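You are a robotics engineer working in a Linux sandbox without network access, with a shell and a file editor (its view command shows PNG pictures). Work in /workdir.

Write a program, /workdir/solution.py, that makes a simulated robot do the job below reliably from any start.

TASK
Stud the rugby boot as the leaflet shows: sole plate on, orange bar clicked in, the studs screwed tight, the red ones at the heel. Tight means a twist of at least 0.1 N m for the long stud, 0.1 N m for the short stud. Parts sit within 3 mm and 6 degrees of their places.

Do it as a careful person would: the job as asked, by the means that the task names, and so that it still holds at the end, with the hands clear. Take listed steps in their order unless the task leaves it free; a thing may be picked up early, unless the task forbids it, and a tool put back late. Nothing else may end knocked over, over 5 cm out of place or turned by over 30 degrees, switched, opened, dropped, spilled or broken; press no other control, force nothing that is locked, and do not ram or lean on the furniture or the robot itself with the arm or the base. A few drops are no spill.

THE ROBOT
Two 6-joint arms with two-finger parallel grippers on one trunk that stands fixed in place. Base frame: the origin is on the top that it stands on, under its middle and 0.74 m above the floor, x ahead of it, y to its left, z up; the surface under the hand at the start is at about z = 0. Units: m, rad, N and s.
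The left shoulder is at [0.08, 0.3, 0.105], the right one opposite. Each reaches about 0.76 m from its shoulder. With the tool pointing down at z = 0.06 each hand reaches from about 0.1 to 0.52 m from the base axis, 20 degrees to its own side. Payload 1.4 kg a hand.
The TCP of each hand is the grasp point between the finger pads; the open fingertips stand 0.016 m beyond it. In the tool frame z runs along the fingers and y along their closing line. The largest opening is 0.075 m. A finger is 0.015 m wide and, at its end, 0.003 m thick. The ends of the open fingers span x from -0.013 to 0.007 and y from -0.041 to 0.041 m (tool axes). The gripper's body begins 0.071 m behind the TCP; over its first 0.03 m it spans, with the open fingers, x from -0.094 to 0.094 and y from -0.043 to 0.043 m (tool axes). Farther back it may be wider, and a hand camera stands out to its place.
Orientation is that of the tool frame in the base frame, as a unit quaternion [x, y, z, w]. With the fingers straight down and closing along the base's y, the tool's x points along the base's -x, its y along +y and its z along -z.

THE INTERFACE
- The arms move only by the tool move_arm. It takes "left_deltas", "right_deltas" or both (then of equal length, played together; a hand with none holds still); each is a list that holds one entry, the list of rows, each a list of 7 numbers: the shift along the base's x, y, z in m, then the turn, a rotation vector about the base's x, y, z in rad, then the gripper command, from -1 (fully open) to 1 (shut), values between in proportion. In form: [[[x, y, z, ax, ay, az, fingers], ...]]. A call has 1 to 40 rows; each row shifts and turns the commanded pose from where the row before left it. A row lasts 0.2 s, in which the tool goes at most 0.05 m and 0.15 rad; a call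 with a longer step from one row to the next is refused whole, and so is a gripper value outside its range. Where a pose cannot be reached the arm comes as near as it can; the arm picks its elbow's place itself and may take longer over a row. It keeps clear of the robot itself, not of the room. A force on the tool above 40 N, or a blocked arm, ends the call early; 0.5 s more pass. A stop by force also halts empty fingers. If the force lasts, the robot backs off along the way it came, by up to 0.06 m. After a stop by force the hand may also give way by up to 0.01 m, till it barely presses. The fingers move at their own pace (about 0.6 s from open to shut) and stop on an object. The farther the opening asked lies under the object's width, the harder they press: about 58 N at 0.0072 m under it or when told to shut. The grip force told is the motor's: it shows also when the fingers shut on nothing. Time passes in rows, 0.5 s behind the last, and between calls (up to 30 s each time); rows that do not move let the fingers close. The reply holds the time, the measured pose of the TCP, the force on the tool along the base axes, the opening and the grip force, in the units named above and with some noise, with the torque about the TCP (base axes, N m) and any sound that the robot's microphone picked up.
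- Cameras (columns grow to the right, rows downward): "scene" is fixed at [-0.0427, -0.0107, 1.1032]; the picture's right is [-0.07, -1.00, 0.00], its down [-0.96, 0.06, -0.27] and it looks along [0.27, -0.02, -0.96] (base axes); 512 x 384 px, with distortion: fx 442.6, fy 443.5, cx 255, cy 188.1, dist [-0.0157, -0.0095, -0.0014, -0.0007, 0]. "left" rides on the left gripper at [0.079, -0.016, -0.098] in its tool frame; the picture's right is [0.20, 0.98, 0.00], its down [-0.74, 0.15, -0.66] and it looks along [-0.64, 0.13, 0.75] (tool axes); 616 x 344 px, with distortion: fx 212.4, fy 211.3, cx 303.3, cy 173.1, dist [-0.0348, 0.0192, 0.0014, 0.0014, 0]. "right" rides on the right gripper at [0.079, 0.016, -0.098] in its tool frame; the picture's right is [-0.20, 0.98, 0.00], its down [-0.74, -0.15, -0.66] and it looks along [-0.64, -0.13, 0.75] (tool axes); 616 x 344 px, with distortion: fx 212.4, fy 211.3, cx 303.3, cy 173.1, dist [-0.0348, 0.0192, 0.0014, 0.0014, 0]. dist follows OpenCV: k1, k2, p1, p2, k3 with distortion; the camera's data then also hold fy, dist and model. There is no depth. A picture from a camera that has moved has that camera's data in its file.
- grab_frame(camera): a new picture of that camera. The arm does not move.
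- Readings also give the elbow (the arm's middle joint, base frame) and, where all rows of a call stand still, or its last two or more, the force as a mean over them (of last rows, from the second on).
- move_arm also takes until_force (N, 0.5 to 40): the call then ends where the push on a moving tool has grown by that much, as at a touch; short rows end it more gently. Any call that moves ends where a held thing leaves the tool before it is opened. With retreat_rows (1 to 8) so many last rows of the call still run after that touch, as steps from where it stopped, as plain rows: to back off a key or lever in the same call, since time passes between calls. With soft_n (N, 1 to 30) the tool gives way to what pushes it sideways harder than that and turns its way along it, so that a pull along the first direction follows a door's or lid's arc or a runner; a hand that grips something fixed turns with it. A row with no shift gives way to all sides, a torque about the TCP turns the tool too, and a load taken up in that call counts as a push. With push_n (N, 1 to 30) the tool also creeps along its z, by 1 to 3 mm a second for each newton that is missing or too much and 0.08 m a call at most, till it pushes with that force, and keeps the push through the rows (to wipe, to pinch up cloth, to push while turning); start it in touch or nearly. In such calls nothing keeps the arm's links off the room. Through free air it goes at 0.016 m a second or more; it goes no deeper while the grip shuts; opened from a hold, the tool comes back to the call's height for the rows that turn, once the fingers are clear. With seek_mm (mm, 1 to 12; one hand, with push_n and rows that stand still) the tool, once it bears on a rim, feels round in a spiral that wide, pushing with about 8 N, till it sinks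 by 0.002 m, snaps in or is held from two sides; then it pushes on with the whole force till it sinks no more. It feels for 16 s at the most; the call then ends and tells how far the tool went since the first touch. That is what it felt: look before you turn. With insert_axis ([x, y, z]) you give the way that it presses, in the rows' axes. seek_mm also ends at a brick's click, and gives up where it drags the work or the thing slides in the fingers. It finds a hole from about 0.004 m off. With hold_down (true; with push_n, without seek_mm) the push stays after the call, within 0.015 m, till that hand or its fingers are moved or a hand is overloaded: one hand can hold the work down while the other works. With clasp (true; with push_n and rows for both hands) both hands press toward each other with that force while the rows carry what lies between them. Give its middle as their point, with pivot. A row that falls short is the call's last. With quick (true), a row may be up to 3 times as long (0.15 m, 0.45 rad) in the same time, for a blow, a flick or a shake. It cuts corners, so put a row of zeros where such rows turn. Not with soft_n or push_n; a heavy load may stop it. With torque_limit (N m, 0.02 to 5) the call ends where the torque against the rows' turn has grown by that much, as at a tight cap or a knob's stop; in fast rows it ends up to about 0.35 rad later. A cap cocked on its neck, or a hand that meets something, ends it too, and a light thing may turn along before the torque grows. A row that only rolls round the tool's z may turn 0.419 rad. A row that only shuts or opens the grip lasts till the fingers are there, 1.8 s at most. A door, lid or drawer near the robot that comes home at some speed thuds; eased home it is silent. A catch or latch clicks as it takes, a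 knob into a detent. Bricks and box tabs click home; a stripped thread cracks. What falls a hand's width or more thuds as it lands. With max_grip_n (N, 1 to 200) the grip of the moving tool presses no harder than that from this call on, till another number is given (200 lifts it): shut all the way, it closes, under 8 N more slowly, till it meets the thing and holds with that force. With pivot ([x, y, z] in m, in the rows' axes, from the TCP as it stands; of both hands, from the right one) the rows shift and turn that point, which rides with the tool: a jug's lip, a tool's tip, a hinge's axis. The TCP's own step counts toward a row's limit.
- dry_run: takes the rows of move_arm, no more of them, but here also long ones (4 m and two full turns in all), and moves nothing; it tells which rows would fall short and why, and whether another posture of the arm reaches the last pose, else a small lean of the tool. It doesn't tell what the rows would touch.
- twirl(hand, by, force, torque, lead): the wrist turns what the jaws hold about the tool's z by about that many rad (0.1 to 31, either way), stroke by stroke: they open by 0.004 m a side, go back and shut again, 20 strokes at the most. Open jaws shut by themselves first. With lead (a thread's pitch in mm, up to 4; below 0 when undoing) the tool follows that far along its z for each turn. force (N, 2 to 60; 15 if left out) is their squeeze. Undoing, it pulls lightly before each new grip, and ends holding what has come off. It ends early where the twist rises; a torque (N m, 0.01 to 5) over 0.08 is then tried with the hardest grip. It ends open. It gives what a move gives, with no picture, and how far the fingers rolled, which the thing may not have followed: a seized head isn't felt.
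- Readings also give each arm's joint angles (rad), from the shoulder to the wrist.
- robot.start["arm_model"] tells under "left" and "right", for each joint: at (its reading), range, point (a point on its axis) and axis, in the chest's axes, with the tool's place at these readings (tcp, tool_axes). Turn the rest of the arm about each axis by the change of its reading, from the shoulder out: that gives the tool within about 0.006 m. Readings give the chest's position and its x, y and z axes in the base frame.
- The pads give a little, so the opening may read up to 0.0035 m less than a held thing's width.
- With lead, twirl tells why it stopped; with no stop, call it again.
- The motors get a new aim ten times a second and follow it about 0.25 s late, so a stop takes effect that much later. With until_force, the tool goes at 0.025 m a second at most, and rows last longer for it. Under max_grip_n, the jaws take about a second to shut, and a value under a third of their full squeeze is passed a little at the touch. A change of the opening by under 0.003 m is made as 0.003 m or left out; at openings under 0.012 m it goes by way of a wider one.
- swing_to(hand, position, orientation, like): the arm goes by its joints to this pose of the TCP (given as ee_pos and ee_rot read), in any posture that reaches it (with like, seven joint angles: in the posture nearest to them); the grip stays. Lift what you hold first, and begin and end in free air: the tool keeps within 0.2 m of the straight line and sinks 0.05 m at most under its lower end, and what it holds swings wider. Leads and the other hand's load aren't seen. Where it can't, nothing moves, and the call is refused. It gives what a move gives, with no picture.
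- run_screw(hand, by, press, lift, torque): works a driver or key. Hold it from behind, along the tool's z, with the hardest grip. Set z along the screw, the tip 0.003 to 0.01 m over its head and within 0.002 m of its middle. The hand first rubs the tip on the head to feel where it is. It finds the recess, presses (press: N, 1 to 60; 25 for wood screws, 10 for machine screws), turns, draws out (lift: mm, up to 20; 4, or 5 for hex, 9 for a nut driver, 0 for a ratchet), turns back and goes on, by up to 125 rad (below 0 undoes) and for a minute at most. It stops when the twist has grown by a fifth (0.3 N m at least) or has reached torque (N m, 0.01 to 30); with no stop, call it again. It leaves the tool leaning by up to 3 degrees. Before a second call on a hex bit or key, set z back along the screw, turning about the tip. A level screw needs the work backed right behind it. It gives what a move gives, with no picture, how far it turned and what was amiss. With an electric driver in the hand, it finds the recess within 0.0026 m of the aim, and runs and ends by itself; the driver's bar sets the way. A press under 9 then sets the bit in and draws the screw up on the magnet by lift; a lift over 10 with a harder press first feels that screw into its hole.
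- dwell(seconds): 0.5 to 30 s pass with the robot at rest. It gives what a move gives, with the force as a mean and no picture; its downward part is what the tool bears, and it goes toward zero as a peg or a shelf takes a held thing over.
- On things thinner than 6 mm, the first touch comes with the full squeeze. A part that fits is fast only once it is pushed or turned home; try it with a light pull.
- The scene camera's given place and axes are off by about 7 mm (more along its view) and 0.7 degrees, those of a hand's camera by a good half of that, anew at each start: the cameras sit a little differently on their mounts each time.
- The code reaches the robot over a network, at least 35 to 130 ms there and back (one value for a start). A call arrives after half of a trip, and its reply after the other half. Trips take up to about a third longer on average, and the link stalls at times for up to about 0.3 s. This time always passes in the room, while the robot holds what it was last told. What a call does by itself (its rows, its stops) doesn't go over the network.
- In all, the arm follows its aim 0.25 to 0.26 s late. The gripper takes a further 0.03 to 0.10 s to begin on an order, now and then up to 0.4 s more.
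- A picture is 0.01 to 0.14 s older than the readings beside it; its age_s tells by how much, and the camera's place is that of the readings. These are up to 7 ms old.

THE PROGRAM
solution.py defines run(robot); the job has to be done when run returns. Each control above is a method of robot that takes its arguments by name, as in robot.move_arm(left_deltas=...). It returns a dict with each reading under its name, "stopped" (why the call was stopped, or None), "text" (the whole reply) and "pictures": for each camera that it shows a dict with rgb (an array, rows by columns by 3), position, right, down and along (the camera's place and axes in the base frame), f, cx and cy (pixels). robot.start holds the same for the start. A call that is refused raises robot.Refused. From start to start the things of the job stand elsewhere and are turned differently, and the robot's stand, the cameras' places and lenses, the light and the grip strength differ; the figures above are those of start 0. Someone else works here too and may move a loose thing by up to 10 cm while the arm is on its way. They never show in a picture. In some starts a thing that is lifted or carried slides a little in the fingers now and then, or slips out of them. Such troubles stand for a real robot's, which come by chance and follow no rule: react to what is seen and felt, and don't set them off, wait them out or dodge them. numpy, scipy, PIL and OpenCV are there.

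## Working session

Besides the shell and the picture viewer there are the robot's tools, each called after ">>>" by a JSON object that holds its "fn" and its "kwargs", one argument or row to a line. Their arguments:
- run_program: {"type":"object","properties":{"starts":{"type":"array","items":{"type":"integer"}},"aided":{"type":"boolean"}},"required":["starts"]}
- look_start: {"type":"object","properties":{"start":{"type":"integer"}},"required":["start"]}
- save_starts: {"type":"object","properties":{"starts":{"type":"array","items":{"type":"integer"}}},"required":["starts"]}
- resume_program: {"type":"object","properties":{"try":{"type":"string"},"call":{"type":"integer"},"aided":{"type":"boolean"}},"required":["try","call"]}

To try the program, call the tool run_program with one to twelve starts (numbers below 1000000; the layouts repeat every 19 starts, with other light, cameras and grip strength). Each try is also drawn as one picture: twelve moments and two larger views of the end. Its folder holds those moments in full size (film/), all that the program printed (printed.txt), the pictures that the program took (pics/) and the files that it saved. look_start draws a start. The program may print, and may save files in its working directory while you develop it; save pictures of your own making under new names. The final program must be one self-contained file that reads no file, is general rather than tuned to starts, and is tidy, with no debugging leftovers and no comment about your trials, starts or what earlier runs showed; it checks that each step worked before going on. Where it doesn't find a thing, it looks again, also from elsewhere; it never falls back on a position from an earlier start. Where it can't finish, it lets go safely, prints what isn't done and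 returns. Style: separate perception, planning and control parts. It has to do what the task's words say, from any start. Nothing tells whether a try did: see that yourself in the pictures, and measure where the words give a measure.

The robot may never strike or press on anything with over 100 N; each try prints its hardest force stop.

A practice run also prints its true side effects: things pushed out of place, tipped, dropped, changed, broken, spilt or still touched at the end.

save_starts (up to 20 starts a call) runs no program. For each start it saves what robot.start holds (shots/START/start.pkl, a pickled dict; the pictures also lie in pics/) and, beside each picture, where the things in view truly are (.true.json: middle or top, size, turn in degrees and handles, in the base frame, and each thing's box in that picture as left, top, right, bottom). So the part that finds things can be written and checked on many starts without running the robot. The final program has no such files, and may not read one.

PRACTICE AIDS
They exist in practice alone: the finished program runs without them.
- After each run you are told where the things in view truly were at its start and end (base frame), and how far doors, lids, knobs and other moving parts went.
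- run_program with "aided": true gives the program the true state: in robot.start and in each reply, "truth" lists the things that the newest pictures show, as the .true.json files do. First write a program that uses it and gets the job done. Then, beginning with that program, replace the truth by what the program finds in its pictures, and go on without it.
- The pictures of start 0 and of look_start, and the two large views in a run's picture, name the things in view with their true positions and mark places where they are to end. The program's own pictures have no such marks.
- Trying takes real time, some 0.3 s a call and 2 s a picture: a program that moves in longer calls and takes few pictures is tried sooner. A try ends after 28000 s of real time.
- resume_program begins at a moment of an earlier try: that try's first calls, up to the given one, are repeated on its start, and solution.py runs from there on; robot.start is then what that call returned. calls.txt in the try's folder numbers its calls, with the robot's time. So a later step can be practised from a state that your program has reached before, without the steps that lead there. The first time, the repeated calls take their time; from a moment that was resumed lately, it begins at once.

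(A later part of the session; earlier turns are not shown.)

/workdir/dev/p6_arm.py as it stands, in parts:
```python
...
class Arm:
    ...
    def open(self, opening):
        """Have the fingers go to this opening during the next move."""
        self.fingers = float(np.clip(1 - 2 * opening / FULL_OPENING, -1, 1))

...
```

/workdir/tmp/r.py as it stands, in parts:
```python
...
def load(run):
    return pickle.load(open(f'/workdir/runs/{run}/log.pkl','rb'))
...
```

```bash
cd /workdir && cat dev/dbg.py && cat tmp/n.py && cat tmp/u1.py && cat tmp/r.py
```

```text
import pickle,time,traceback
np.set_printoptions(precision=4, suppress=True, linewidth=170)
LOG=[]; TRUTH={}
_look=Arm.look; _read=Arm.read; _play=Arm.play
class Spy:
    def __init__(s,r): s.r=r; s.start=r.start; s.Refused=r.Refused; s.truth=[]; s.clock=0; s.tag=''
    def __getattr__(s,n):
        def f(**k):
            r=getattr(s.r,n)(**k); s.last=r; s.clock=r.get('clock',s.clock)
            if r.get('truth'): s.truth=r['truth']
            if n=='grab_frame':
                s.pic=r['pictures'][k['camera']]
                if k['camera']=='scene':
                    p=dict(s.pic); p['rgb']=cv2.imencode('.png',p['rgb'])[1]; LOG.append(('view',dict(hand=None,pic=p,truth=s.truth,clock=s.clock,tag=s.tag)))
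            return r
        return f
def look(arm):
    v=_look(arm); p=dict(arm.robot.pic); p['rgb']=cv2.imencode('.png',p['rgb'])[1]
    LOG.append(('view',dict(hand=arm.hand,pic=p,q=arm.q,lag=arm.lag,opening=arm.opening,truth=arm.robot.truth,clock=arm.robot.clock,tag=arm.robot.tag,values=arm.calibration.values))); return v
def play(arm,aims,*a,**k):
    q0=arm.q; x=None
    try: r=_play(arm,aims,*a,**k)
    except Trouble as e: x=e; r=str(e)
    LOG.append(('play',dict(hand=arm.hand,q0=q0,aims=np.array(aims),aim=arm.aim,q=arm.q,stopped=r,k=k,text=' '.join(l for l in arm.robot.last['text'].split('\n') if 'heard' in l or 'reach' in l or 'stopped' in l),clock=arm.robot.clock,tag=arm.robot.tag,friction=arm.friction.copy(),offset=arm.offset.copy(),tool=arm.tool,opening=arm.opening,force=arm.robot.last[arm.hand+'_wrist_force'],torque=arm.robot.last[arm.hand+'_wrist_torque'],truth=arm.robot.truth)))
    if x: raise x
    return r
Arm.look=look; Arm.play=play
def brief(x):
    if isinstance(x,Part): return dict(kind=x.kind,T=x.T,ground=x.ground,score=x.score,middle=x.middle)
    if isinstance(x,Move): return dict(hand=x.arm.hand,take=x.take,leave=x.leave,merit=x.merit,final=x.final,opening=x.opening)
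    return x
def note(tag,*a): SPY.tag=tag; LOG.append(('note',dict(tag=tag,a=[brief(x) for x in a],clock=SPY.clock,truth=SPY.truth,tools={x.hand:x.tool for x in JOB[0].arms},things={k:t.T for k,t in JOB[0].scene.things.items()})))
JOB=[]; _init=Job.__init__
def init(s,r): _init(s,r); JOB.append(s)
Job.__init__=init
def run(robot):
    global SPY
    SPY=robot=Spy(robot); LOG.append(('start',{**robot.start,'pictures':{'scene':{**robot.start['pictures']['scene'],'rgb':None}}}))
    try: work(robot)
    except Exception: t=traceback.format_exc().split('\n'); print(t[-2],'|',[l.split(', in ')[-1]+':'+l.split(',')[1][6:] for l in t if l.startswith('  File')][2:])
    finally: pickle.dump(LOG,open('log.pkl','wb'))
# usage: n.py run [tagfilter...]   compact view of notes
import pickle,sys,numpy as np
from scipy.spatial.transform import Rotation
NAME={'long':'long stud','short':'short stud','bar':'torsion bar','plate':'sole plate'}
def lean(T): return np.degrees(np.arctan2(-T[2,0],-T[2,2]))
def f(x):
    if x is None or isinstance(x,(str,bool,int,np.bool_)): return str(x)
    if isinstance(x,dict):
        if 'hand' in x: return f"{x['hand'][0].upper()} m{x['merit']:.2f} {lean(x['take']):.0f}>{lean(x['leave']):.0f}{'' if x['final'] else ' ST '+str((x['leave'][:2,3]*1000).round().astype(int).tolist())}"
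        T=x['T']; a=T[:,0] if x['kind'] in('bar','plate') else T[:,2]
        return f"{x['kind']}{(x['middle']*1000).round().astype(int).tolist()} y{np.degrees(np.arctan2(a[1],a[0])):.0f} t{np.degrees(np.arccos(min(T[2,2],1))):.0f} s{x['score']:.0f}"
    x=np.asarray(x,float)
    if x.shape==(4,4): return f"T{(x[:3,3]*1000).round(1).tolist()}{np.degrees(Rotation.from_matrix(x[:3,:3]).as_euler('yxz')).round(1).tolist()}"
    return str((x*1000).round(1).tolist()).replace(' ','')
for run in sys.argv[1].split(','):
    L=pickle.load(open(f'/workdir/runs/{run}/log.pkl','rb')); kind=None; print('==',run); P=None
    for k,e in L:
        if k!='note': continue
        for x in e['a']:
            if isinstance(x,dict) and 'kind' in x: kind=x['kind']
            if isinstance(x,dict) and 'hand' in x: hand=x['hand']
        if len(sys.argv)>2 and not any(e['tag'].startswith(t) for t in sys.argv[2:]): continue
        if e['tag']=='stroke' and e['a'][0]%35 and not e['a'][4]: continue
        if e['tag']=='tap': e['a']=e['a'][1:3]
        a=e['a']; P=e['tools'][hand][:3,3] if kind else None
        if e['tag']=='plan': P=a[0]['middle']
        if e['tag']=='in hand' and a[2] is not None: D=np.linalg.inv(a[1])@a[2]; a=[a[0],D]+a[4:]
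        ts=[t for t in e['truth'] if kind and t['name']==NAME[kind]]; s=''
        if ts: t=min(ts,key=lambda t:np.linalg.norm(np.array(t['centre'])-P)); s=f" || {[round(c*1000) for c in t['centre']]} y{t['yaw']:.0f} t{t['tilt']}"
        print(f"{e['clock']:.0f} {e['tag']}:",*map(f,a),s)
exec(open('/workdir/tmp/r.py').read())
NAME={'long':'long stud','short':'short stud','bar':'torsion bar'}; KN={v:k for k,v in NAME.items()}
def world(n):
    d=dataset(n); st=pickle.load(open(f'/workdir/shots/{n}/start.pkl','rb')); job=Job(FakeRobot(st)); sc=job.scene
    for k,T in d['things0'].items(): sc.things[k]=Thing(k,T,[1]*6)
    sc.fixtures['rest']=[Box(sc.frame('plate'),*PLATE_REST)]
    for a in job.arms: a.q=a.rest
    tr={}
    for x in d['views']:
        if x['tag']=='survey':
            for t in x['truth']: tr[(t['name'],round(t['centre'][0],2),round(t['centre'][1],2))]=t
    parts=[]
    for t in tr.values():
        k=KN.get(t['name'])
        if not k: continue
        c=np.array(t['centre']); yaw=np.radians(t['yaw'])
        if k=='bar': P=Part(k,flat_pose(*c[:2],yaw),0)
        elif t['tilt']<10: P=Part(k,flat_pose(*c[:2],yaw,0.015),0.015)
        else: P=Part(k,flat_pose(*c[:2],yaw)@PIECES[k].lying(t['tilt'],30),0)
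        parts.append(P)
    return job,sorted(parts,key=lambda p:['bar','long','short'].index(p.kind))
def lean(T): return np.degrees(np.arctan2(-T[2,0],-T[2,2]))
def explain(pl,m,P):
    out=f"{P.kind} yawoff {np.degrees(wrap(heading(np.cross(m.take[:3,1],Z))-heading(P.T[:,0 if P.kind in GRIP_POINTS else 2]))):.0f} roll {m.take[2,1]:.2f}"
    for T in (m.take,m.leave):
        q=m.arm.motors(np.array([T,shifted(T,0.04*Z)])); sh=m.arm.shape(m.opening,()); obs=pl.obstacles(m.arm,P,True); sl=m.arm.chain.slack(q).min()
        out+=f' | slack {sl:.2f}'
        if sl>-0.5:
            g=sh.gaps(q,obs); r=(g/sh.margins); i,k=np.unravel_index(r.argmin(),r.shape); b=sh.balls(q)[i,k]; d=[o.distance(b[None])[0]-sh.radii[k] for o in obs]
            out+=f' gap {g[i,k]*1000:.1f} ball {k}'+(str(sh.tool[k,:3].round(3)) if k<len(sh.tool) else '')+(f' obs {np.argmin(d)}/{len(d)}' if min(d)<g[i,k]+1e-6 else ' self/table')
    return out
if __name__=='__main__':
  for n in map(int,sys.argv[1:]):
    job,parts=world(n); sc=job.scene; pl=Planner(sc); B=sc.frame('boot'); line=f'{n:2d} '; h=0; why=[]; t0=time.time()
    for i,P in enumerate([Part('plate',sc.frame('plate'),0.012)]+parts):
        sc.spots={k:[(p.middle*(1,1,0)+(p.ground+0.012)*Z,1) for p in parts[max(i-1,0):] if p.kind==k] for k in PIECES}
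        seat=B if P.kind=='plate' else B@pose(SLOT-0.007*Z) if P.kind=='bar' else B@pose(HOLES[min(h,5)])
        m=pl.move(P,seat); line+=f"|{P.kind[0]}{np.degrees(P.tilt):.0f} {m.arm.hand[0].upper()}{m.merit:.1f} {lean(m.take):.0f}>"+(f"{lean(m.leave):.0f}" if m.final else 'ST')
        if m.merit<0.25: why.append(explain(pl,m,P))
        if P.kind=='plate': sc.things['plate'].T=B
        elif P.kind=='bar': sc.fixtures['fittings'].append(Box(seat,(-0.03,-0.007,0),(0.03,0.007,0.014)))
        else:
            se=max(pl.stroke(a,seat[:3,3])[2] for a in job.arms); line+=' s%.1f'%se if se<1.4 else ''
            sc.fixtures['fittings'].append(Box(seat,(-0.009,-0.009,0),(0.009,0.009,STUD_LENGTH[P.kind]))); h+=1
    print(line,'%.0fs'%(time.time()-t0),*['\n      '+w for w in why])
# replay helpers: exec after building solution.py parts
import pickle,glob,sys,time,os
for f in open('/workdir/parts.txt').read().split(): exec(open('/workdir/'+f).read())
np.set_printoptions(precision=4, suppress=True, linewidth=170)
class FakeRobot:
    def __init__(s,start): s.start=start; s.pic=None
    def grab_frame(s,camera): return {'pictures':{camera:s.pic}}
def load(run):
    return pickle.load(open(f'/workdir/runs/{run}/log.pkl','rb'))
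def replay(run):
    """yields (job, arm, entry) with arm state set for each view"""
    L=load(run)
    if 'pictures' not in L[0][1]: L[0][1]['pictures']=pickle.load(open('/workdir/shots/%d/start.pkl'%int(run.split('start')[1]),'rb'))['pictures']
    robot=FakeRobot(L[0][1]); job=Job(robot); arms={a.hand:a for a in job.arms}
    for kind,e in L[1:]:
        if kind=='play': arms[e['hand']].q=e['q']; arms[e['hand']].opening=e['opening']
        if kind=='view':
            a=arms.get(e['hand'])
            if a: a.q,a.lag,a.opening=e['q'],e['lag'],e['opening']
            p=dict(e['pic']); p['rgb']=cv2.imdecode(p['rgb'],1); robot.pic=p
            yield job,a,e
def show(view,s=1):
    img=np.clip(255*(np.maximum(view.rgb,0)/255)**0.75,0,255).astype(np.uint8)
    return cv2.resize(img,None,fx=s,fy=s,interpolation=cv2.INTER_CUBIC)
def draw(view,model,M,img=None,s=2,col=(0,255,0)):
    if img is None: img=show(view,s)
    e=model.seen_from(inv(M)[:3,3]); p,a,_=edge_pixels(view,e,M)
    for u in p:
        if u[0]>0: cv2.circle(img,tuple(int(x) for x in ((u+0.5)*s-0.5)*16),12,col,-1,cv2.LINE_AA,4)
    return img
def grid(ims,cols,out='/workdir/tmp/a.png'):
    ims=list(ims)
    while len(ims)%cols: ims.append(ims[0]*0)
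    cv2.imwrite(out,np.vstack([np.hstack(ims[i:i+cols]) for i in range(0,len(ims),cols)])[...,::-1])
def crop(img,c,r,size=200):
    s=size/(2*r); M=np.array([[s,0,size/2-s*c[0]],[0,s,size/2-s*c[1]]])
    return cv2.warpAffine(img,M,(size,size),flags=cv2.INTER_CUBIC)
def text(img,t,y=12,col=(255,255,0)): cv2.putText(img,t,(2,y),0,0.4,col,1,cv2.LINE_AA); return img
class DV(View):
    def __init__(s,d,early=False):
        s.__dict__.update({k:d[k] for k in('focal','centre','dist','truth','tag','hand')}); s._c=d['early'] if early else d['cam']
        s.rgb=cv2.GaussianBlur(cv2.imdecode(d['png'],1).astype(np.float32),(0,0),0.6); s.open=np.unpackbits(d['open'])[:d['shape'][0]*d['shape'][1]].reshape(d['shape']).astype(np.float32)
    camera=property(lambda s:s._c)
def dataset(n):
    return pickle.load(open(glob.glob(f'/workdir/tmp/ds_*_start{n}.pkl')[0],'rb'))
def wire(v,img,P,col=(0,255,0),s=1):
    P=np.array(P); P=np.vstack([np.linspace(a,b,12) for a,b in zip(P,P[1:])]); p=v.pixels(P); p=p[p[:,0]>-900]
    cv2.polylines(img,[np.round(((p+.5)*s-.5)*16).astype(np.int32)],False,col,1,cv2.LINE_AA,4)
def views_of(run):
    """views with the calibration and things known at the following note"""
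    L=load(run); job=Job(FakeRobot(L[0][1])); arms={a.hand:a for a in job.arms}; out=[]; pend=[]
    for k,e in L[1:]:
        if k=='view' and e['hand']:
            p=dict(e['pic']); p['rgb']=cv2.imdecode(p['rgb'],1); c=copy.copy(arms[e['hand']].calibration); c.values=e['values']
            v=View(p,c,e['q'],e['lag'],e['opening']); v.tag=e['tag']; v.truth=e['truth']; v.clock=e['clock']; v.hand=e['hand']; out.append(v); pend.append(v)
        if k=='note':
            for v in pend: v.things=e['things']; v.next=e
            pend=[]
    return out
```

>>> {"fn": "run_program", "kwargs": {
  "starts": [1,2,4,5,6,7,8,9,11,12,13,14],
  "aided": true
}}

```text
start 1: the program ran to its end; ended at 825 s after 447 calls; force stops 0; side effects: none; picture: runs/033_start1/film.png
truly, at the start (base frame, m): sole plate middle [0.278, 0.266, 0.015], turned -19.0 degrees; torsion bar middle [0.206, 0.14, 0.007], turned 169.0 degrees; long stud middle [0.354, -0.204, 0.022], turned -77.0 degrees; long stud middle [0.179, -0.407, 0.009], turned -18.0 degrees; short stud middle [0.114, -0.123, 0.009], turned 41.0 degrees; short stud middle [0.199, -0.309, 0.009], turned 114.0 degrees; short stud middle [0.365, -0.255, 0.02], turned -77.0 degrees; short stud middle [0.397, -0.384, 0.009], turned -26.0 degrees; stud holder middle [0.339, -0.261, 0.008], turned -77.0 degrees; sole plate rest middle [0.279, 0.269, 0.006], turned -19.0 degrees; leaflet middle [0.631, 0.027, 0.133], turned -78.0 degrees
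truly, at the end (base frame, m): sole plate middle [0.367, 0.0, 0.14], turned -90.0 degrees; torsion bar middle [0.369, 0.037, 0.145], turned 90.0 degrees; long stud middle [0.348, 0.105, 0.154], turned 171.0 degrees; long stud middle [0.391, 0.105, 0.154], turned 112.0 degrees; short stud middle [0.397, -0.037, 0.152], turned 91.0 degrees; short stud middle [0.199, -0.309, 0.009], turned 114.0 degrees; short stud middle [0.337, -0.037, 0.152], turned 101.0 degrees; short stud middle [0.388, -0.097, 0.152], turned 90.0 degrees; stud holder middle [0.339, -0.261, 0.008], turned -77.0 degrees; sole plate rest middle [0.284, 0.272, 0.006], turned -16.0 degrees

start 2: the program ran to its end; ended at 145 s after 51 calls; force stops 0; side effects: none; picture: runs/033_start2/film.png
truly, at the start (base frame, m): sole plate middle [0.735, -0.157, 0.015], turned -112.0 degrees; torsion bar middle [0.491, 0.121, 0.007], turned -107.0 degrees; long stud middle [0.287, -0.16, 0.009], turned 162.0 degrees; long stud middle [0.071, 0.113, 0.009], turned 52.0 degrees; short stud middle [0.265, 0.177, 0.009], turned 69.0 degrees; short stud middle [0.197, 0.115, 0.02], turned -153.0 degrees; short stud middle [0.225, -0.153, 0.009], turned -15.0 degrees; short stud middle [0.071, -0.045, 0.009], turned -123.0 degrees; leaflet middle [0.383, -0.396, 0.133], turned -179.0 degrees; stud holder middle [0.209, 0.091, 0.008], turned -153.0 degrees; sole plate rest middle [0.738, -0.158, 0.006], turned -112.0 degrees
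truly, at the end (base frame, m): sole plate middle [0.735, -0.157, 0.015], turned -112.0 degrees; torsion bar middle [0.491, 0.121, 0.007], turned -107.0 degrees; long stud middle [0.287, -0.16, 0.009], turned 162.0 degrees; long stud middle [0.071, 0.113, 0.009], turned 52.0 degrees; short stud middle [0.265, 0.177, 0.009], turned 69.0 degrees; short stud middle [0.197, 0.115, 0.02], turned -153.0 degrees; short stud middle [0.225, -0.153, 0.009], turned -15.0 degrees; short stud middle [0.071, -0.045, 0.009], turned -123.0 degrees; leaflet middle [0.383, -0.396, 0.133], turned -179.0 degrees

start 4: the program ran to its end; ended at 749 s after 436 calls; force stops 0; side effects: none; picture: runs/033_start4/film.png
truly, at the start (base frame, m): sole plate middle [0.294, 0.353, 0.015], turned 16.0 degrees; torsion bar middle [0.201, 0.112, 0.007], turned 24.0 degrees; long stud middle [0.347, -0.228, 0.022], turned -90.0 degrees; long stud middle [0.41, -0.414, 0.009], turned 54.0 degrees; short stud middle [0.25, -0.149, 0.009], turned 37.0 degrees; short stud middle [0.14, -0.212, 0.009], turned 21.0 degrees; short stud middle [0.456, -0.229, 0.009], turned 16.0 degrees; short stud middle [0.459, -0.348, 0.009], turned -174.0 degrees; stud holder middle [0.32, -0.28, 0.008], turned -90.0 degrees; sole plate rest middle [0.293, 0.357, 0.006], turned 16.0 degrees; leaflet middle [0.619, -0.067, 0.133], turned -82.0 degrees
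truly, at the end (base frame, m): sole plate middle [0.367, 0.0, 0.14], turned -90.0 degrees; torsion bar middle [0.369, 0.037, 0.145], turned -89.0 degrees; long stud middle [0.348, 0.105, 0.154], turned 111.0 degrees; long stud middle [0.391, 0.105, 0.154], turned 111.0 degrees; short stud middle [0.388, -0.097, 0.152], turned 91.0 degrees; short stud middle [0.338, -0.097, 0.152], turned 90.0 degrees; short stud middle [0.337, -0.037, 0.152], turned 101.0 degrees; short stud middle [0.397, -0.037, 0.152], turned 91.0 degrees; stud holder middle [0.32, -0.28, 0.008], turned -90.0 degrees; leaflet middle [0.619, -0.067, 0.133], turned -82.0 degrees; sole plate rest middle [0.298, 0.36, 0.006], turned 19.0 degrees

start 5: the program ran to its end; ended at 993 s after 482 calls; force stops 0; side effects: none; picture: runs/033_start5/film.png
truly, at the start (base frame, m): sole plate middle [0.411, 0.406, 0.015], turned -26.0 degrees; torsion bar middle [0.279, 0.244, 0.007], turned -178.0 degrees; long stud middle [0.343, -0.141, 0.009], turned 94.0 degrees; long stud middle [0.13, -0.232, 0.009], turned 115.0 degrees; short stud middle [0.206, -0.162, 0.02], turned -116.0 degrees; short stud middle [0.183, -0.208, 0.02], turned -116.0 degrees; short stud middle [0.394, -0.296, 0.009], turned 180.0 degrees; short stud middle [0.439, -0.31, 0.009], turned 39.0 degrees; sole plate rest middle [0.413, 0.41, 0.006], turned -26.0 degrees; stud holder middle [0.207, -0.22, 0.008], turned -116.0 degrees; leaflet middle [0.555, -0.02, 0.133], turned -101.0 degrees
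truly, at the end (base frame, m): sole plate middle [0.317, 0.05, 0.14], turned -90.0 degrees; torsion bar middle [0.319, 0.087, 0.145], turned 90.0 degrees; long stud middle [0.341, 0.155, 0.154], turned 31.0 degrees; long stud middle [0.131, -0.232, 0.009], turned 111.0 degrees; short stud middle [0.288, -0.047, 0.152], turned 111.0 degrees; short stud middle [0.287, 0.013, 0.152], turned 131.0 degrees; short stud middle [0.338, -0.047, 0.152], turned 101.0 degrees; short stud middle [0.347, 0.013, 0.152], turned 111.0 degrees; stud holder middle [0.205, -0.223, 0.008], turned -115.0 degrees; leaflet middle [0.555, -0.02, 0.133], turned -101.0 degrees; sole plate rest middle [0.413, 0.41, 0.006], turned -26.0 degrees

start 6: the program ran to its end; ended at 0 s after 1 calls; force stops 0; side effects: none; picture: runs/033_start6/film.png
truly, at the start (base frame, m): sole plate middle [0.347, 0.271, 0.015], turned 0.0 degrees; torsion bar middle [0.291, 0.182, 0.007], turned -26.0 degrees; long stud middle [0.347, -0.228, 0.022], turned -90.0 degrees; long stud middle [0.146, -0.289, 0.009], turned -117.0 degrees; short stud middle [0.248, -0.106, 0.009], turned -77.0 degrees; short stud middle [0.439, -0.242, 0.009], turned 122.0 degrees; short stud middle [0.473, -0.424, 0.009], turned -108.0 degrees; sole plate rest middle [0.347, 0.274, 0.006], turned 0.0 degrees; stud holder middle [0.32, -0.28, 0.008], turned -90.0 degrees; leaflet middle [0.717, -0.013, 0.133], turned -84.0 degrees
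truly, at the end (base frame, m): sole plate middle [0.347, 0.271, 0.015], turned 0.0 degrees; torsion bar middle [0.291, 0.182, 0.007], turned -26.0 degrees; long stud middle [0.347, -0.228, 0.022], turned -90.0 degrees; long stud middle [0.146, -0.289, 0.009], turned -117.0 degrees; short stud middle [0.248, -0.106, 0.009], turned -77.0 degrees; short stud middle [0.439, -0.242, 0.009], turned 122.0 degrees; short stud middle [0.473, -0.424, 0.009], turned -108.0 degrees; sole plate rest middle [0.347, 0.274, 0.006], turned 0.0 degrees; stud holder middle [0.32, -0.28, 0.008], turned -90.0 degrees; leaflet middle [0.717, -0.013, 0.133], turned -84.0 degrees
Refused: -1.0026666666666668 is not a number from -1 to 1 | ['survey:1792', 'drive:1611', 'play:2173', 'play:1561', 'f:2160', 'call:67', '_answer:53']

start 7: the program ran to its end; ended at 0 s after 1 calls; force stops 0; side effects: none; picture: runs/033_start7/film.png
truly, at the start (base frame, m): sole plate middle [0.512, 0.452, 0.015], turned -15.0 degrees; torsion bar middle [0.382, 0.372, 0.007], turned 158.0 degrees; long stud middle [0.168, -0.101, 0.009], turned 126.0 degrees; short stud middle [0.221, 0.143, 0.009], turned 73.0 degrees; short stud middle [0.167, 0.106, 0.009], turned -176.0 degrees; short stud middle [0.259, -0.049, 0.009], turned -148.0 degrees; short stud middle [0.156, -0.221, 0.009], turned -43.0 degrees; sole plate rest middle [0.513, 0.456, 0.006], turned -15.0 degrees; leaflet middle [0.551, -0.039, 0.133], turned -138.0 degrees; stud holder middle [0.169, 0.0, 0.008], turned -135.0 degrees
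truly, at the end (base frame, m): sole plate middle [0.512, 0.452, 0.015], turned -15.0 degrees; torsion bar middle [0.382, 0.372, 0.007], turned 158.0 degrees; long stud middle [0.168, -0.101, 0.009], turned 126.0 degrees; short stud middle [0.221, 0.143, 0.009], turned 73.0 degrees; short stud middle [0.167, 0.106, 0.009], turned -176.0 degrees; short stud middle [0.259, -0.049, 0.009], turned -148.0 degrees; short stud middle [0.156, -0.221, 0.009], turned -43.0 degrees; sole plate rest middle [0.513, 0.456, 0.006], turned -15.0 degrees; leaflet middle [0.551, -0.039, 0.133], turned -138.0 degrees; stud holder middle [0.169, 0.0, 0.008], turned -135.0 degrees
Refused: -1.0026666666666668 is not a number from -1 to 1 | ['survey:1792', 'drive:1611', 'play:2173', 'play:1561', 'f:2160', 'call:67', '_answer:53']

start 8: the program ran to its end; ended at 736 s after 352 calls; force stops 0; side effects: none; picture: runs/033_start8/film.png
truly, at the start (base frame, m): sole plate middle [0.298, 0.267, 0.015], turned 1.0 degrees; torsion bar middle [0.218, 0.02, 0.007], turned 64.0 degrees; long stud middle [0.35, -0.223, 0.009], turned -33.0 degrees; long stud middle [0.241, -0.47, 0.009], turned 0.0 degrees; short stud middle [0.185, -0.107, 0.009], turned -77.0 degrees; short stud middle [0.221, -0.182, 0.009], turned -65.0 degrees; short stud middle [0.427, -0.338, 0.009], turned -63.0 degrees; short stud middle [0.315, -0.465, 0.009], turned 19.0 degrees; stud holder middle [0.27, -0.33, 0.008], turned -90.0 degrees; sole plate rest middle [0.298, 0.27, 0.006], turned 1.0 degrees; leaflet middle [0.55, -0.066, 0.133], turned -111.0 degrees
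truly, at the end (base frame, m): sole plate middle [0.317, -0.05, 0.14], turned -90.0 degrees; torsion bar middle [0.319, -0.013, 0.145], turned 90.0 degrees; long stud middle [0.298, 0.055, 0.154], turned 60.0 degrees; long stud middle [0.341, 0.055, 0.154], turned 60.0 degrees; short stud middle [0.287, -0.087, 0.152], turned 110.0 degrees; short stud middle [0.221, -0.182, 0.009], turned -65.0 degrees; short stud middle [0.338, -0.147, 0.152], turned 149.0 degrees; short stud middle [0.347, -0.087, 0.152], turned 101.0 degrees; stud holder middle [0.27, -0.33, 0.008], turned -90.0 degrees; sole plate rest middle [0.298, 0.27, 0.006], turned 1.0 degrees

start 9: the program ran to its end; ended at 661 s after 350 calls; force stops 0; side effects: none; picture: runs/033_start9/film.png
truly, at the start (base frame, m): sole plate middle [0.291, 0.404, 0.015], turned -7.0 degrees; torsion bar middle [0.319, 0.226, 0.007], turned 96.0 degrees; long stud middle [0.541, -0.187, 0.009], turned -54.0 degrees; long stud middle [0.205, -0.254, 0.009], turned 99.0 degrees; short stud middle [0.293, -0.23, 0.02], turned -90.0 degrees; short stud middle [0.347, -0.23, 0.02], turned -90.0 degrees; short stud middle [0.452, -0.301, 0.009], turned 2.0 degrees; stud holder middle [0.32, -0.23, 0.008], turned -90.0 degrees; sole plate rest middle [0.291, 0.407, 0.006], turned -7.0 degrees; leaflet middle [0.728, 0.129, 0.133], turned -92.0 degrees
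truly, at the end (base frame, m): sole plate middle [0.367, 0.05, 0.14], turned -90.0 degrees; torsion bar middle [0.369, 0.087, 0.145], turned 91.0 degrees; long stud middle [0.348, 0.155, 0.154], turned 63.0 degrees; short stud middle [0.337, 0.013, 0.152], turned 71.0 degrees; short stud middle [0.397, 0.013, 0.152], turned -140.0 degrees; short stud middle [0.388, -0.047, 0.152], turned -140.0 degrees; short stud middle [0.338, -0.047, 0.152], turned 100.0 degrees; stud holder middle [0.32, -0.231, 0.008], turned -90.0 degrees; sole plate rest middle [0.291, 0.407, 0.006], turned -7.0 degrees; leaflet middle [0.728, 0.129, 0.133], turned -92.0 degrees

start 11: the program ran to its end; ended at 965 s after 467 calls; force stops 1, the hardest at 177 N; side effects: none; picture: runs/033_start11/film.png
truly, at the start (base frame, m): sole plate middle [0.256, 0.443, 0.015], turned -21.0 degrees; torsion bar middle [0.294, 0.235, 0.007], turned -121.0 degrees; long stud middle [0.42, -0.092, 0.009], turned 114.0 degrees; long stud middle [0.364, -0.164, 0.009], turned 84.0 degrees; short stud middle [0.233, -0.088, 0.02], turned -124.0 degrees; short stud middle [0.204, -0.131, 0.02], turned -124.0 degrees; short stud middle [0.537, -0.064, 0.009], turned -59.0 degrees; short stud middle [0.473, -0.236, 0.009], turned 115.0 degrees; sole plate rest middle [0.257, 0.446, 0.006], turned -21.0 degrees; stud holder middle [0.226, -0.146, 0.008], turned -124.0 degrees; leaflet middle [0.708, -0.008, 0.133], turned -82.0 degrees
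truly, at the end (base frame, m): sole plate middle [0.367, 0.1, 0.14], turned -90.0 degrees; torsion bar middle [0.369, 0.137, 0.145], turned 90.0 degrees; long stud middle [0.348, 0.205, 0.154], turned 101.0 degrees; long stud middle [0.391, 0.205, 0.154], turned 41.0 degrees; short stud middle [0.338, 0.003, 0.152], turned 130.0 degrees; short stud middle [0.397, 0.063, 0.152], turned 141.0 degrees; short stud middle [0.337, 0.063, 0.152], turned 110.0 degrees; short stud middle [0.388, 0.003, 0.152], turned 101.0 degrees; stud holder middle [0.226, -0.147, 0.008], turned -124.0 degrees; leaflet middle [0.708, -0.008, 0.133], turned -82.0 degrees

start 12: the program ran to its end; ended at 821 s after 432 calls; force stops 0; side effects: none; picture: runs/033_start12/film.png
truly, at the start (base frame, m): sole plate middle [0.278, 0.281, 0.015], turned -20.0 degrees; torsion bar middle [0.291, 0.002, 0.007], turned 143.0 degrees; long stud middle [0.467, -0.267, 0.009], turned -88.0 degrees; long stud middle [0.306, -0.369, 0.009], turned 95.0 degrees; short stud middle [0.215, -0.154, 0.02], turned -73.0 degrees; short stud middle [0.363, -0.25, 0.009], turned 166.0 degrees; short stud middle [0.41, -0.28, 0.009], turned 134.0 degrees; short stud middle [0.465, -0.311, 0.009], turned 135.0 degrees; sole plate rest middle [0.279, 0.284, 0.006], turned -20.0 degrees; stud holder middle [0.256, -0.196, 0.008], turned -73.0 degrees; leaflet middle [0.656, -0.077, 0.133], turned -98.0 degrees
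truly, at the end (base frame, m): sole plate middle [0.367, 0.0, 0.14], turned -90.0 degrees; torsion bar middle [0.369, 0.037, 0.145], turned -90.0 degrees; long stud middle [0.349, 0.105, 0.154], turned 51.0 degrees; long stud middle [0.391, 0.105, 0.154], turned 51.0 degrees; short stud middle [0.338, -0.097, 0.152], turned 91.0 degrees; short stud middle [0.337, -0.037, 0.152], turned 100.0 degrees; short stud middle [0.388, -0.097, 0.152], turned 90.0 degrees; short stud middle [0.397, -0.037, 0.152], turned 100.0 degrees; stud holder middle [0.256, -0.196, 0.008], turned -73.0 degrees; leaflet middle [0.656, -0.077, 0.133], turned -98.0 degrees; sole plate rest middle [0.279, 0.284, 0.006], turned -20.0 degrees

start 13: the program ran to its end; ended at 0 s after 1 calls; force stops 0; side effects: none; picture: runs/033_start13/film.png
truly, at the start (base frame, m): sole plate middle [0.471, 0.344, 0.015], turned 13.0 degrees; torsion bar middle [0.429, 0.222, 0.007], turned 162.0 degrees; long stud middle [0.421, -0.171, 0.009], turned 179.0 degrees; long stud middle [0.21, -0.265, 0.009], turned 72.0 degrees; short stud middle [0.248, -0.104, 0.009], turned -170.0 degrees; short stud middle [0.409, -0.274, 0.009], turned 143.0 degrees; short stud middle [0.413, -0.381, 0.009], turned -174.0 degrees; stud holder middle [0.32, -0.28, 0.008], turned -90.0 degrees; sole plate rest middle [0.471, 0.347, 0.006], turned 13.0 degrees; leaflet middle [0.602, -0.118, 0.133], turned -77.0 degrees
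truly, at the end (base frame, m): sole plate middle [0.471, 0.344, 0.015], turned 13.0 degrees; torsion bar middle [0.429, 0.222, 0.007], turned 162.0 degrees; long stud middle [0.421, -0.171, 0.009], turned 179.0 degrees; long stud middle [0.21, -0.265, 0.009], turned 72.0 degrees; short stud middle [0.248, -0.104, 0.009], turned -170.0 degrees; short stud middle [0.409, -0.274, 0.009], turned 143.0 degrees; short stud middle [0.413, -0.381, 0.009], turned -174.0 degrees; stud holder middle [0.32, -0.28, 0.008], turned -90.0 degrees; sole plate rest middle [0.471, 0.347, 0.006], turned 13.0 degrees; leaflet middle [0.602, -0.118, 0.133], turned -77.0 degrees
Refused: -1.0053333333333336 is not a number from -1 to 1 | ['survey:1792', 'drive:1611', 'play:2173', 'play:1561', 'f:2160', 'call:67', '_answer:53']

start 14: the program ran to its end; ended at 960 s after 469 calls; force stops 0; side effects: none; picture: runs/033_start14/film.png
truly, at the start (base frame, m): sole plate middle [0.408, 0.268, 0.015], turned 23.0 degrees; torsion bar middle [0.15, 0.08, 0.007], turned -60.0 degrees; long stud middle [0.463, -0.284, 0.009], turned -174.0 degrees; long stud middle [0.289, -0.428, 0.022], turned -81.0 degrees; short stud middle [0.238, -0.238, 0.009], turned -180.0 degrees; short stud middle [0.281, -0.376, 0.02], turned -81.0 degrees; short stud middle [0.399, -0.355, 0.009], turned 7.0 degrees; short stud middle [0.506, -0.363, 0.009], turned -31.0 degrees; sole plate rest middle [0.407, 0.271, 0.006], turned 23.0 degrees; stud holder middle [0.307, -0.373, 0.008], turned -81.0 degrees; leaflet middle [0.666, -0.163, 0.133], turned -88.0 degrees
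truly, at the end (base frame, m): sole plate middle [0.367, -0.1, 0.14], turned -90.0 degrees; torsion bar middle [0.369, -0.063, 0.145], turned -90.0 degrees; long stud middle [0.391, 0.005, 0.154], turned 21.0 degrees; long stud middle [0.348, 0.005, 0.154], turned -140.0 degrees; short stud middle [0.388, -0.197, 0.152], turned 130.0 degrees; short stud middle [0.397, -0.137, 0.152], turned 141.0 degrees; short stud middle [0.338, -0.197, 0.152], turned 81.0 degrees; short stud middle [0.337, -0.137, 0.152], turned 91.0 degrees; stud holder middle [0.307, -0.372, 0.008], turned -81.0 degrees; leaflet middle [0.666, -0.163, 0.133], turned -88.0 degrees; sole plate rest middle [0.407, 0.271, 0.006], turned 23.0 degrees
```

```bash
cd /workdir && python tmp/n.py 033_start1,033_start2,033_start5,033_start8,033_start9,033_start11 plan trouble worse gone not over
```

```text
== 033_start1
86 plan: plate[289, 264, 17] y-20 t0 s0 L m0.52 -0>0 ST [215, 253]  || [278, 266, 15] y-19 t0
109 plan: plate[244, 280, 14] y42 t5 s0 L m0.52 35>38  || [237, 279, 12] y42 t4
157 plan: bar[213, 138, 7] y-12 t0 s93 L m1.25 40>40  || [206, 140, 7] y169 t0
229 plan: long[180, -409, 8] y-19 t100 s54 R m0.78 -30>70  || [179, -407, 9] y-18 t100
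301 plan: long[354, -206, 24] y150 t0 s45 R m1.38 35>35  || [354, -204, 22] y-77 t0
435 plan: short[199, -310, 9] y112 t90 s39 R m0.89 -25>65  || [199, -309, 9] y114 t90
440 trouble: the arm does not reach there  || [199, -309, 9] y114 t90
453 plan: short[118, -124, 8] y40 t90 s33 R m0.97 -30>60  || [114, -123, 9] y41 t90
530 plan: short[368, -259, 22] y125 t0 s28 R m1.48 30>30  || [365, -255, 20] y-77 t0
600 plan: short[400, -390, 9] y-26 t90 s44 R m0.48 20>20 ST [367, -400]  || [397, -384, 9] y-26 t90
627 plan: short[365, -406, 9] y-116 t90 s30 R m0.97 -30>60  || [364, -401, 9] y-115 t90
691 not there: short [842.5,-255.0,12.0]  || [388, -97, 152] y90 t0
708 not there: short [-40.0,-160.0,12.0]  || [199, -309, 9] y114 t90
721 not there: short [-42.5,-560.0,12.0]  || [199, -309, 9] y114 t90
727 not there: short [-52.5,-367.5,12.0]  || [199, -309, 9] y114 t90
730 not there: short [-57.5,-307.5,12.0]  || [199, -309, 9] y114 t90
734 not there: short [-57.5,-460.0,12.0]  || [199, -309, 9] y114 t90
734 overview: short  || [199, -309, 9] y114 t90
794 not there: short [845.0,-257.5,12.0]  || [388, -97, 152] y90 t0
813 trouble: the arm does not reach there  || [337, -37, 152] y101 t0
824 trouble: there is no place to look from  || [199, -309, 9] y114 t90
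824 trouble: there is no place to look from  || [199, -309, 9] y114 t90
== 033_start2
92 plan: plate[734, -163, 17] y-112 t0 s0 R m-0.36 50>50 ST [335, 110]  || [735, -157, 15] y-112 t0
92 trouble: there is no way to grip the sole plate  || [735, -157, 15] y-112 t0
106 plan: plate[734, -163, 17] y-112 t0 s0 R m-0.36 50>50 ST [335, 110]  || [735, -157, 15] y-112 t0
106 trouble: there is no way to grip the sole plate  || [735, -157, 15] y-112 t0
121 plan: plate[734, -163, 17] y-112 t0 s0 R m-0.36 50>50 ST [335, 110]  || [735, -157, 15] y-112 t0
121 trouble: there is no way to grip the sole plate  || [735, -157, 15] y-112 t0
136 plan: plate[734, -163, 17] y-112 t0 s0 R m-0.36 50>50 ST [335, 110]  || [735, -157, 15] y-112 t0
136 trouble: there is no way to grip the sole plate  || [735, -157, 15] y-112 t0
== 033_start5
86 plan: plate[415, 407, 17] y-26 t0 s0 L m1.17 25>25  || [411, 406, 15] y-26 t0
129 plan: bar[278, 243, 7] y2 t1 s84 L m0.44 -20>-20 ST [276, 272]  || [279, 244, 7] y-178 t0
159 plan: bar[277, 275, 7] y-131 t0 s64 L m1.42 30>30  || [276, 271, 7] y-133 t0
272 plan: long[342, -139, 8] y95 t100 s49 R m0.09 40>40 ST [181, 171]  || [343, -141, 9] y94 t100
305 plan: long[184, 181, 8] y65 t100 s58 L m0.81 -30>70  || [183, 178, 9] y65 t100
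387 not there: long [342.5,-165.0,12.0]  || [341, 155, 154] y31 t0
392 plan: long[129, -230, 9] y66 t106 s40 L m0.08 10>10 ST [143, 137]  || [130, -232, 9] y115 t104
410 trouble: stopped in row 5 (left hand): the arm was blocked (arm near the other arm); the commanded pose is now the measured one  || [130, -232, 9] y115 t104
426 plan: long[129, -229, 9] y67 t106 s37 L m0.03 10>10 ST [143, 137]  || [130, -232, 9] y115 t104
441 trouble: the arm does not reach there  || [130, -232, 9] y115 t104
457 plan: long[130, -230, 9] y65 t106 s37 L m0.01 10>10 ST [143, 137]  || [130, -232, 9] y115 t104
472 trouble: the arm does not reach there  || [130, -232, 9] y115 t104
487 plan: short[440, -307, 9] y37 t90 s22 R m0.44 30>30 ST [364, -354]  || [439, -310, 9] y39 t90
516 plan: short[368, -356, 8] y-85 t90 s34 R m0.92 -30>60  || [368, -357, 9] y-84 t90
587 plan: short[182, -207, 22] y111 t0 s23 L m1.32 25>25  || [183, -208, 20] y-116 t0
702 not there: short [490.0,-225.0,12.0]  || [287, 13, 152] y131 t0
709 not there: short [787.5,-505.0,12.0]  || [287, 13, 152] y131 t0
716 not there: short [530.0,-267.5,12.0]  || [287, 13, 152] y131 t0
724 not there: short [535.0,-225.0,12.0]  || [287, 13, 152] y131 t0
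727 not there: short [542.5,-195.0,12.0]  || [287, 13, 152] y131 t0
736 not there: short [537.5,-265.0,12.0]  || [287, 13, 152] y131 t0
736 overview: short  || [287, 13, 152] y131 t0
795 not there: short [787.5,-507.5,12.0]  || [287, 13, 152] y131 t0
800 plan: short[391, -295, 8] y180 t90 s35 R m0.48 20>20 ST [409, -312]  || [394, -296, 9] y180 t90
823 plan: short[409, -312, 8] y120 t90 s21 R m0.97 -30>60  || [411, -315, 9] y120 t90
894 not there: short [522.5,-227.5,12.0]  || [338, -47, 152] y101 t0
900 not there: short [310.0,-280.0,12.0]  || [203, -165, 20] y-115 t0
907 not there: short [590.0,-240.0,12.0]  || [338, -47, 152] y101 t0
915 not there: short [567.5,-235.0,12.0]  || [338, -47, 152] y101 t0
924 not there: short [582.5,-277.5,12.0]  || [338, -47, 152] y101 t0
930 plan: short[202, -164, 22] y14 t0 s40 R m1.02 25>25  || [203, -165, 20] y-115 t0
== 033_start8
83 plan: plate[301, 273, 17] y1 t0 s0 L m0.55 10>10 ST [235, 236]  || [298, 267, 15] y1 t0
104 plan: plate[255, 272, 14] y62 t4 s0 L m0.62 25>28  || [255, 267, 12] y62 t4
145 plan: bar[220, 22, 7] y-116 t0 s82 R m0.84 45>45  || [218, 20, 7] y64 t0
205 plan: long[353, -219, 8] y-33 t100 s24 R m0.05 40>40 ST [404, -399]  || [350, -223, 9] y-33 t100
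222 trouble: the fingers missed the red stud  || [364, -216, 9] y-32 t100
231 plan: long[246, -463, 8] y-0 t100 s36 R m0.54 -25>75  || [241, -470, 9] y0 t100
307 not there: long [552.5,50.0,12.0]  || [364, -216, 9] y-32 t100
312 not there: long [665.0,77.5,12.0]  || [364, -216, 9] y-32 t100
322 plan: long[366, -212, 9] y-30 t106 s35 R m0.10 -20>-20 ST [182, -451]  || [364, -216, 9] y-32 t100
346 plan: long[185, -452, 8] y-30 t100 s30 R m0.80 -30>70  || [179, -457, 9] y-29 t100
421 plan: short[322, -461, 8] y20 t90 s32 R m0.81 -20>70  || [315, -465, 9] y19 t90
482 plan: short[189, -106, 8] y-77 t90 s36 R m0.44 -0>0 ST [140, -135]  || [185, -107, 9] y-77 t90
509 plan: short[140, -135, 8] y103 t90 s19 R m0.97 -30>60  || [138, -141, 9] y104 t90
578 plan: short[432, -333, 8] y-62 t90 s33 R m0.74 -15>75  || [427, -338, 9] y-63 t90
641 not there: short [450.0,-267.5,12.0]  || [338, -147, 152] y149 t0
655 trouble: the arm does not reach there  || [287, -87, 152] y110 t0
680 not there: short [-75.0,-145.0,12.0]  || [221, -182, 9] y-65 t90
684 not there: short [-100.0,-282.5,12.0]  || [221, -182, 9] y-65 t90
687 not there: short [-100.0,-355.0,12.0]  || [221, -182, 9] y-65 t90
704 not there: short [835.0,-290.0,12.0]  || [338, -147, 152] y149 t0
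704 trouble: there is no place to look from  || [338, -147, 152] y149 t0
725 trouble: the arm does not reach there  || [287, -87, 152] y110 t0
== 033_start9
86 plan: plate[278, 401, 17] y-7 t0 s0 L m1.13 25>25  || [291, 404, 15] y-7 t0
128 plan: bar[302, 219, 7] y-83 t0 s76 L m0.67 45>45  || [319, 226, 7] y96 t0
181 plan: long[526, -190, 8] y-54 t100 s40 R m0.33 20>20 ST [231, 128]  || [541, -187, 9] y-54 t100
213 plan: long[231, 136, 8] y95 t100 s54 L m0.81 -30>70  || [247, 137, 9] y95 t100
294 plan: long[187, -255, 8] y97 t100 s42 R m0.81 -30>70  || [205, -254, 9] y99 t100
369 plan: short[274, -234, 22] y27 t0 s28 R m1.47 30>30  || [293, -230, 20] y-90 t0
455 plan: short[211, -75, 8] y-126 t90 s36 L m0.70 -15>75  || [227, -69, 9] y-124 t90
541 plan: short[330, -234, 22] y-54 t0 s24 R m1.48 30>30  || [347, -230, 20] y-90 t0
602 plan: short[438, -306, 8] y1 t90 s51 R m0.64 -10>80  || [452, -301, 9] y2 t90
== 033_start11
89 plan: plate[261, 444, 17] y-22 t0 s0 L m1.00 35>35  || [256, 443, 15] y-21 t0
131 plan: bar[298, 235, 7] y-121 t180 s93 R m-0.34 45>45 ST [452, -477]  || [294, 235, 7] y-121 t0
131 trouble: there is no way to grip the orange bar  || [294, 235, 7] y-121 t0
147 plan: bar[295, 233, 7] y-121 t0 s87 L m0.50 -30>-30 ST [231, 229]  || [294, 235, 7] y-121 t0
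194 plan: bar[228, 222, 7] y75 t0 s88 L m1.25 40>40  || [228, 223, 7] y76 t0
245 plan: long[363, -163, 8] y83 t100 s40 R m0.36 30>30 ST [499, -8]  || [364, -164, 9] y84 t100
276 plan: long[500, 0, 8] y84 t100 s53 L m0.81 -30>70  || [497, 0, 9] y84 t100
353 not there: long [357.5,-185.0,12.0]  || [391, 205, 154] y41 t0
363 not there: long [585.0,202.5,12.0]  || [391, 205, 154] y41 t0
373 plan: long[418, -92, 8] y113 t100 s41 R m0.23 -30>-30 ST [409, -277]  || [420, -92, 9] y114 t100
398 plan: long[411, -270, 8] y84 t100 s39 R m0.78 -30>70  || [411, -272, 9] y82 t100
514 not there: short [470.0,-235.0,12.0]  || [391, 205, 154] y41 t0
520 plan: short[203, -133, 22] y-89 t0 s37 L m1.16 25>25  || [204, -131, 20] y-124 t0
578 trouble: stopped in row 7 (left hand): the force on the tool passed its limit at 177 N (the readings are from after the stop); the commanded pose is now the measured one  || [397, 63, 152] y-140 t0
620 plan: short[540, -67, 9] y-58 t90 s33 R m0.45 30>30 ST [540, -89]  || [537, -64, 9] y-59 t90
650 plan: short[545, -91, 9] y-89 t90 s34 R m0.97 -30>60  || [544, -89, 9] y-87 t90
722 not there: short [615.0,-77.5,12.0]  || [473, -236, 9] y115 t90
727 not there: short [687.5,-240.0,12.0]  || [473, -236, 9] y115 t90
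730 not there: short [655.0,-225.0,12.0]  || [473, -236, 9] y115 t90
736 not there: short [672.5,-30.0,12.0]  || [473, -236, 9] y115 t90
749 not there: short [-35.0,175.0,12.0]  || [473, -236, 9] y115 t90
756 not there: short [-70.0,315.0,12.0]  || [473, -236, 9] y115 t90
756 overview: short  || [473, -236, 9] y115 t90
817 plan: short[475, -232, 11] y87 t49 s22 R m1.26 -10>40  || [473, -236, 9] y115 t90
825 plan: short[474, -235, 9] y115 t90 s34 R m0.89 -30>60  || [473, -236, 9] y115 t90
896 not there: short [392.5,-112.5,12.0]  || [388, 3, 152] y101 t0
901 plan: short[234, -89, 22] y-106 t0 s25 L m1.23 25>25  || [232, -88, 20] y-124 t0
```

```bash
cd /workdir && python tmp/n.py 033_start11 | awk '$1>=514 && $1<=625' && cat > tmp/pl.py <<'EOF'
# usage: pl.py run t0 t1 : plays in a time window
import pickle,sys,numpy as np
np.set_printoptions(precision=3, suppress=True, linewidth=200)
L=pickle.load(open(f'/workdir/runs/{sys.argv[1]}/log.pkl','rb')); a,b=map(float,sys.argv[2:4])
for k,e in L[1:]:
    if a<=e['clock']<=b:
        if k=='play': print(f"{e['clock']:.1f} {e['hand'][0]} n{len(e['aims'])} q",e['q'],'aim-q',((e['aims'][-1] if len(e['aims']) else e['aim'])-e['q']),'tcp',(e['tool'][:3,3]*1000).round(1),'op %.4f'%e['opening'],'F',np.round(e['force'],0),e['stopped'] or '',e['text'][:200])
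        elif k=='note': print(f"{e['clock']:.1f} --",e['tag'])
        else: print(f"{e['clock']:.1f} view",e['hand'])
EOF
python tmp/pl.py 033_start11 566 582
```

```text
514 not there: short [470.0,-235.0,12.0]  || [391, 205, 154] y41 t0
520 plan: short[203, -133, 22] y-89 t0 s37 L m1.16 25>25  || [204, -131, 20] y-124 t0
538 at part: short[205, -131, 22] y-136 t0 s21 0.7 [-0.7,-0.7,-0.2]  || [204, -131, 20] y-124 t0
539 gripped: 15.8  || [203, -131, 20] y-109 t0
546 in hand: short T[-0.2, -0.3, -0.2][0.1, 0.2, -1.1] 17.2  || [397, 63, 178] y-49 t0
550 tap: [1.6,3.7] [1.9,3.8,-0.0]  || [399, 67, 155] y-49 t0
554 tap: [0.0,0.5] [-0.3,-0.2,-2.0]  || [397, 63, 153] y-48 t0
559 turned: [0.1,0.0,-0.4]  || [397, 63, 152] y-89 t0
561 pulled: 1.0  || [397, 63, 153] y-89 t0
564 started: -1042.1  || [397, 63, 153] y-89 t0
566 standing: left -174.5 523.6 [0.5,-0.3,5.3] 23.4  || [397, 63, 153] y-89 t0
571 stroke: 0 [0.4,-0.8,0.9] 15.8 3.0 False  || [397, 63, 152] y-99 t0
578 trouble: stopped in row 7 (left hand): the force on the tool passed its limit at 177 N (the readings are from after the stop); the commanded pose is now the measured one  || [397, 63, 152] y-140 t0
590 standing: left -174.5 523.6 [0.0,-1.1,4.3] 17.3  || [397, 63, 152] y-140 t0
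597 stroke: 0 [0.5,-0.4,-1.4] 15.9 11.4 False  || [397, 63, 152] y-159 t0
620 plan: short[540, -67, 9] y-58 t90 s33 R m0.45 30>30 ST [540, -89]  || [537, -64, 9] y-59 t90
566.0 l n3 q [-0.556  0.26   1.239  1.143 -0.264 -0.466] aim-q [ 0.006 -0.025  0.02  -0.018 -0.015 -0.005] tcp [395.5  64.5 202.9] op 0.0278 F [ 7. -6.  5.]  
566.0 view left
566.0 -- standing
568.6 l n7 q [-0.552  0.222  1.452  0.977 -0.271 -0.461] aim-q [ 0.005 -0.022  0.015 -0.022 -0.009  0.013] tcp [393.9  66.4 161.4] op 0.0278 F [ 4. -4.  2.]  
569.8 l n1 q [-0.553  0.223  1.452  0.97  -0.269 -0.473] aim-q [ 0.001 -0.004  0.005 -0.021  0.    -0.01 ] tcp [395.8  65.9 161.7] op 0.0278 F [ 2. -0.  1.]  
571.2 l n2 q [-0.539  0.251  1.415  1.016 -0.327 -0.593] aim-q [ 0.007  0.023 -0.013  0.015 -0.013 -0.013] tcp [396.8  65.4 162.1] op 0.0158 F [-8.  2. -0.]  
571.2 -- stroke
574.8 l n9 q [-0.682  0.229  1.452  0.972  0.239  0.459] aim-q [-0.005  0.015 -0.009  0.003  0.017  0.016] tcp [392.1  62.  158.4] op 0.0278 F [-5.  7. -5.]  
577.8 l n9 q [-0.613  0.159  1.499  0.921 -0.021 -0.019] aim-q [ 0.081  0.113 -0.099  0.109 -0.318 -0.587] tcp [388.7  67.7 171.5] op 0.0114 F [-1.  1.  1.] stopped in row 7 (left hand): the force on the tool passed its limit at 177 N (the readings are from after the stop); the commanded pose is now the measured one stopped in row 7 (left hand): the force on the tool passed its limit at 177 N (the readings are from after the stop); the commanded pose is now the measured one
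577.8 -- trouble
578.8 l n0 q [-0.614  0.159  1.499  0.92  -0.021 -0.019] aim-q [ 0.001 -0.     0.     0.    -0.     0.   ] tcp [388.6  67.5 171.5] op 0.0283 F [-1.  1.  0.]  
580.6 l n5 q [-0.615  0.201  1.306  1.079 -0.021 -0.019] aim-q [ 0.001  0.019 -0.028  0.025  0.    -0.   ] tcp [388.7  66.6 207. ] op 0.0283 F [-6.  5. -6.]  
```

```bash
cd /workdir && ls runs/033_start11 runs/033_start11/film | head -40; grep -n " 57[0-9]\.\| 56[5-9]\." runs/033_start11/calls.txt | cut -c1-400; cat runs/033_start11/printed.txt | head
```

```text
runs/033_start11:
calls.txt
film
film.png
log.pkl
pics
printed.txt
solution.py

runs/033_start11/film:
00_0s.png
01_41s.png
02_77s.png
03_119s.png
04_181s.png
05_228s.png
06_322s.png
07_405s.png
08_561s.png
09_765s.png
10_851s.png
11_965s.png
277:277 566.0 s move_arm
278:278 566.1 s grab_frame
279:279 568.6 s move_arm
280:280 569.8 s move_arm
281:281 571.2 s move_arm
282:282 574.8 s move_arm
283:283 577.8 s move_arm
284:284 578.8 s move_arm
```

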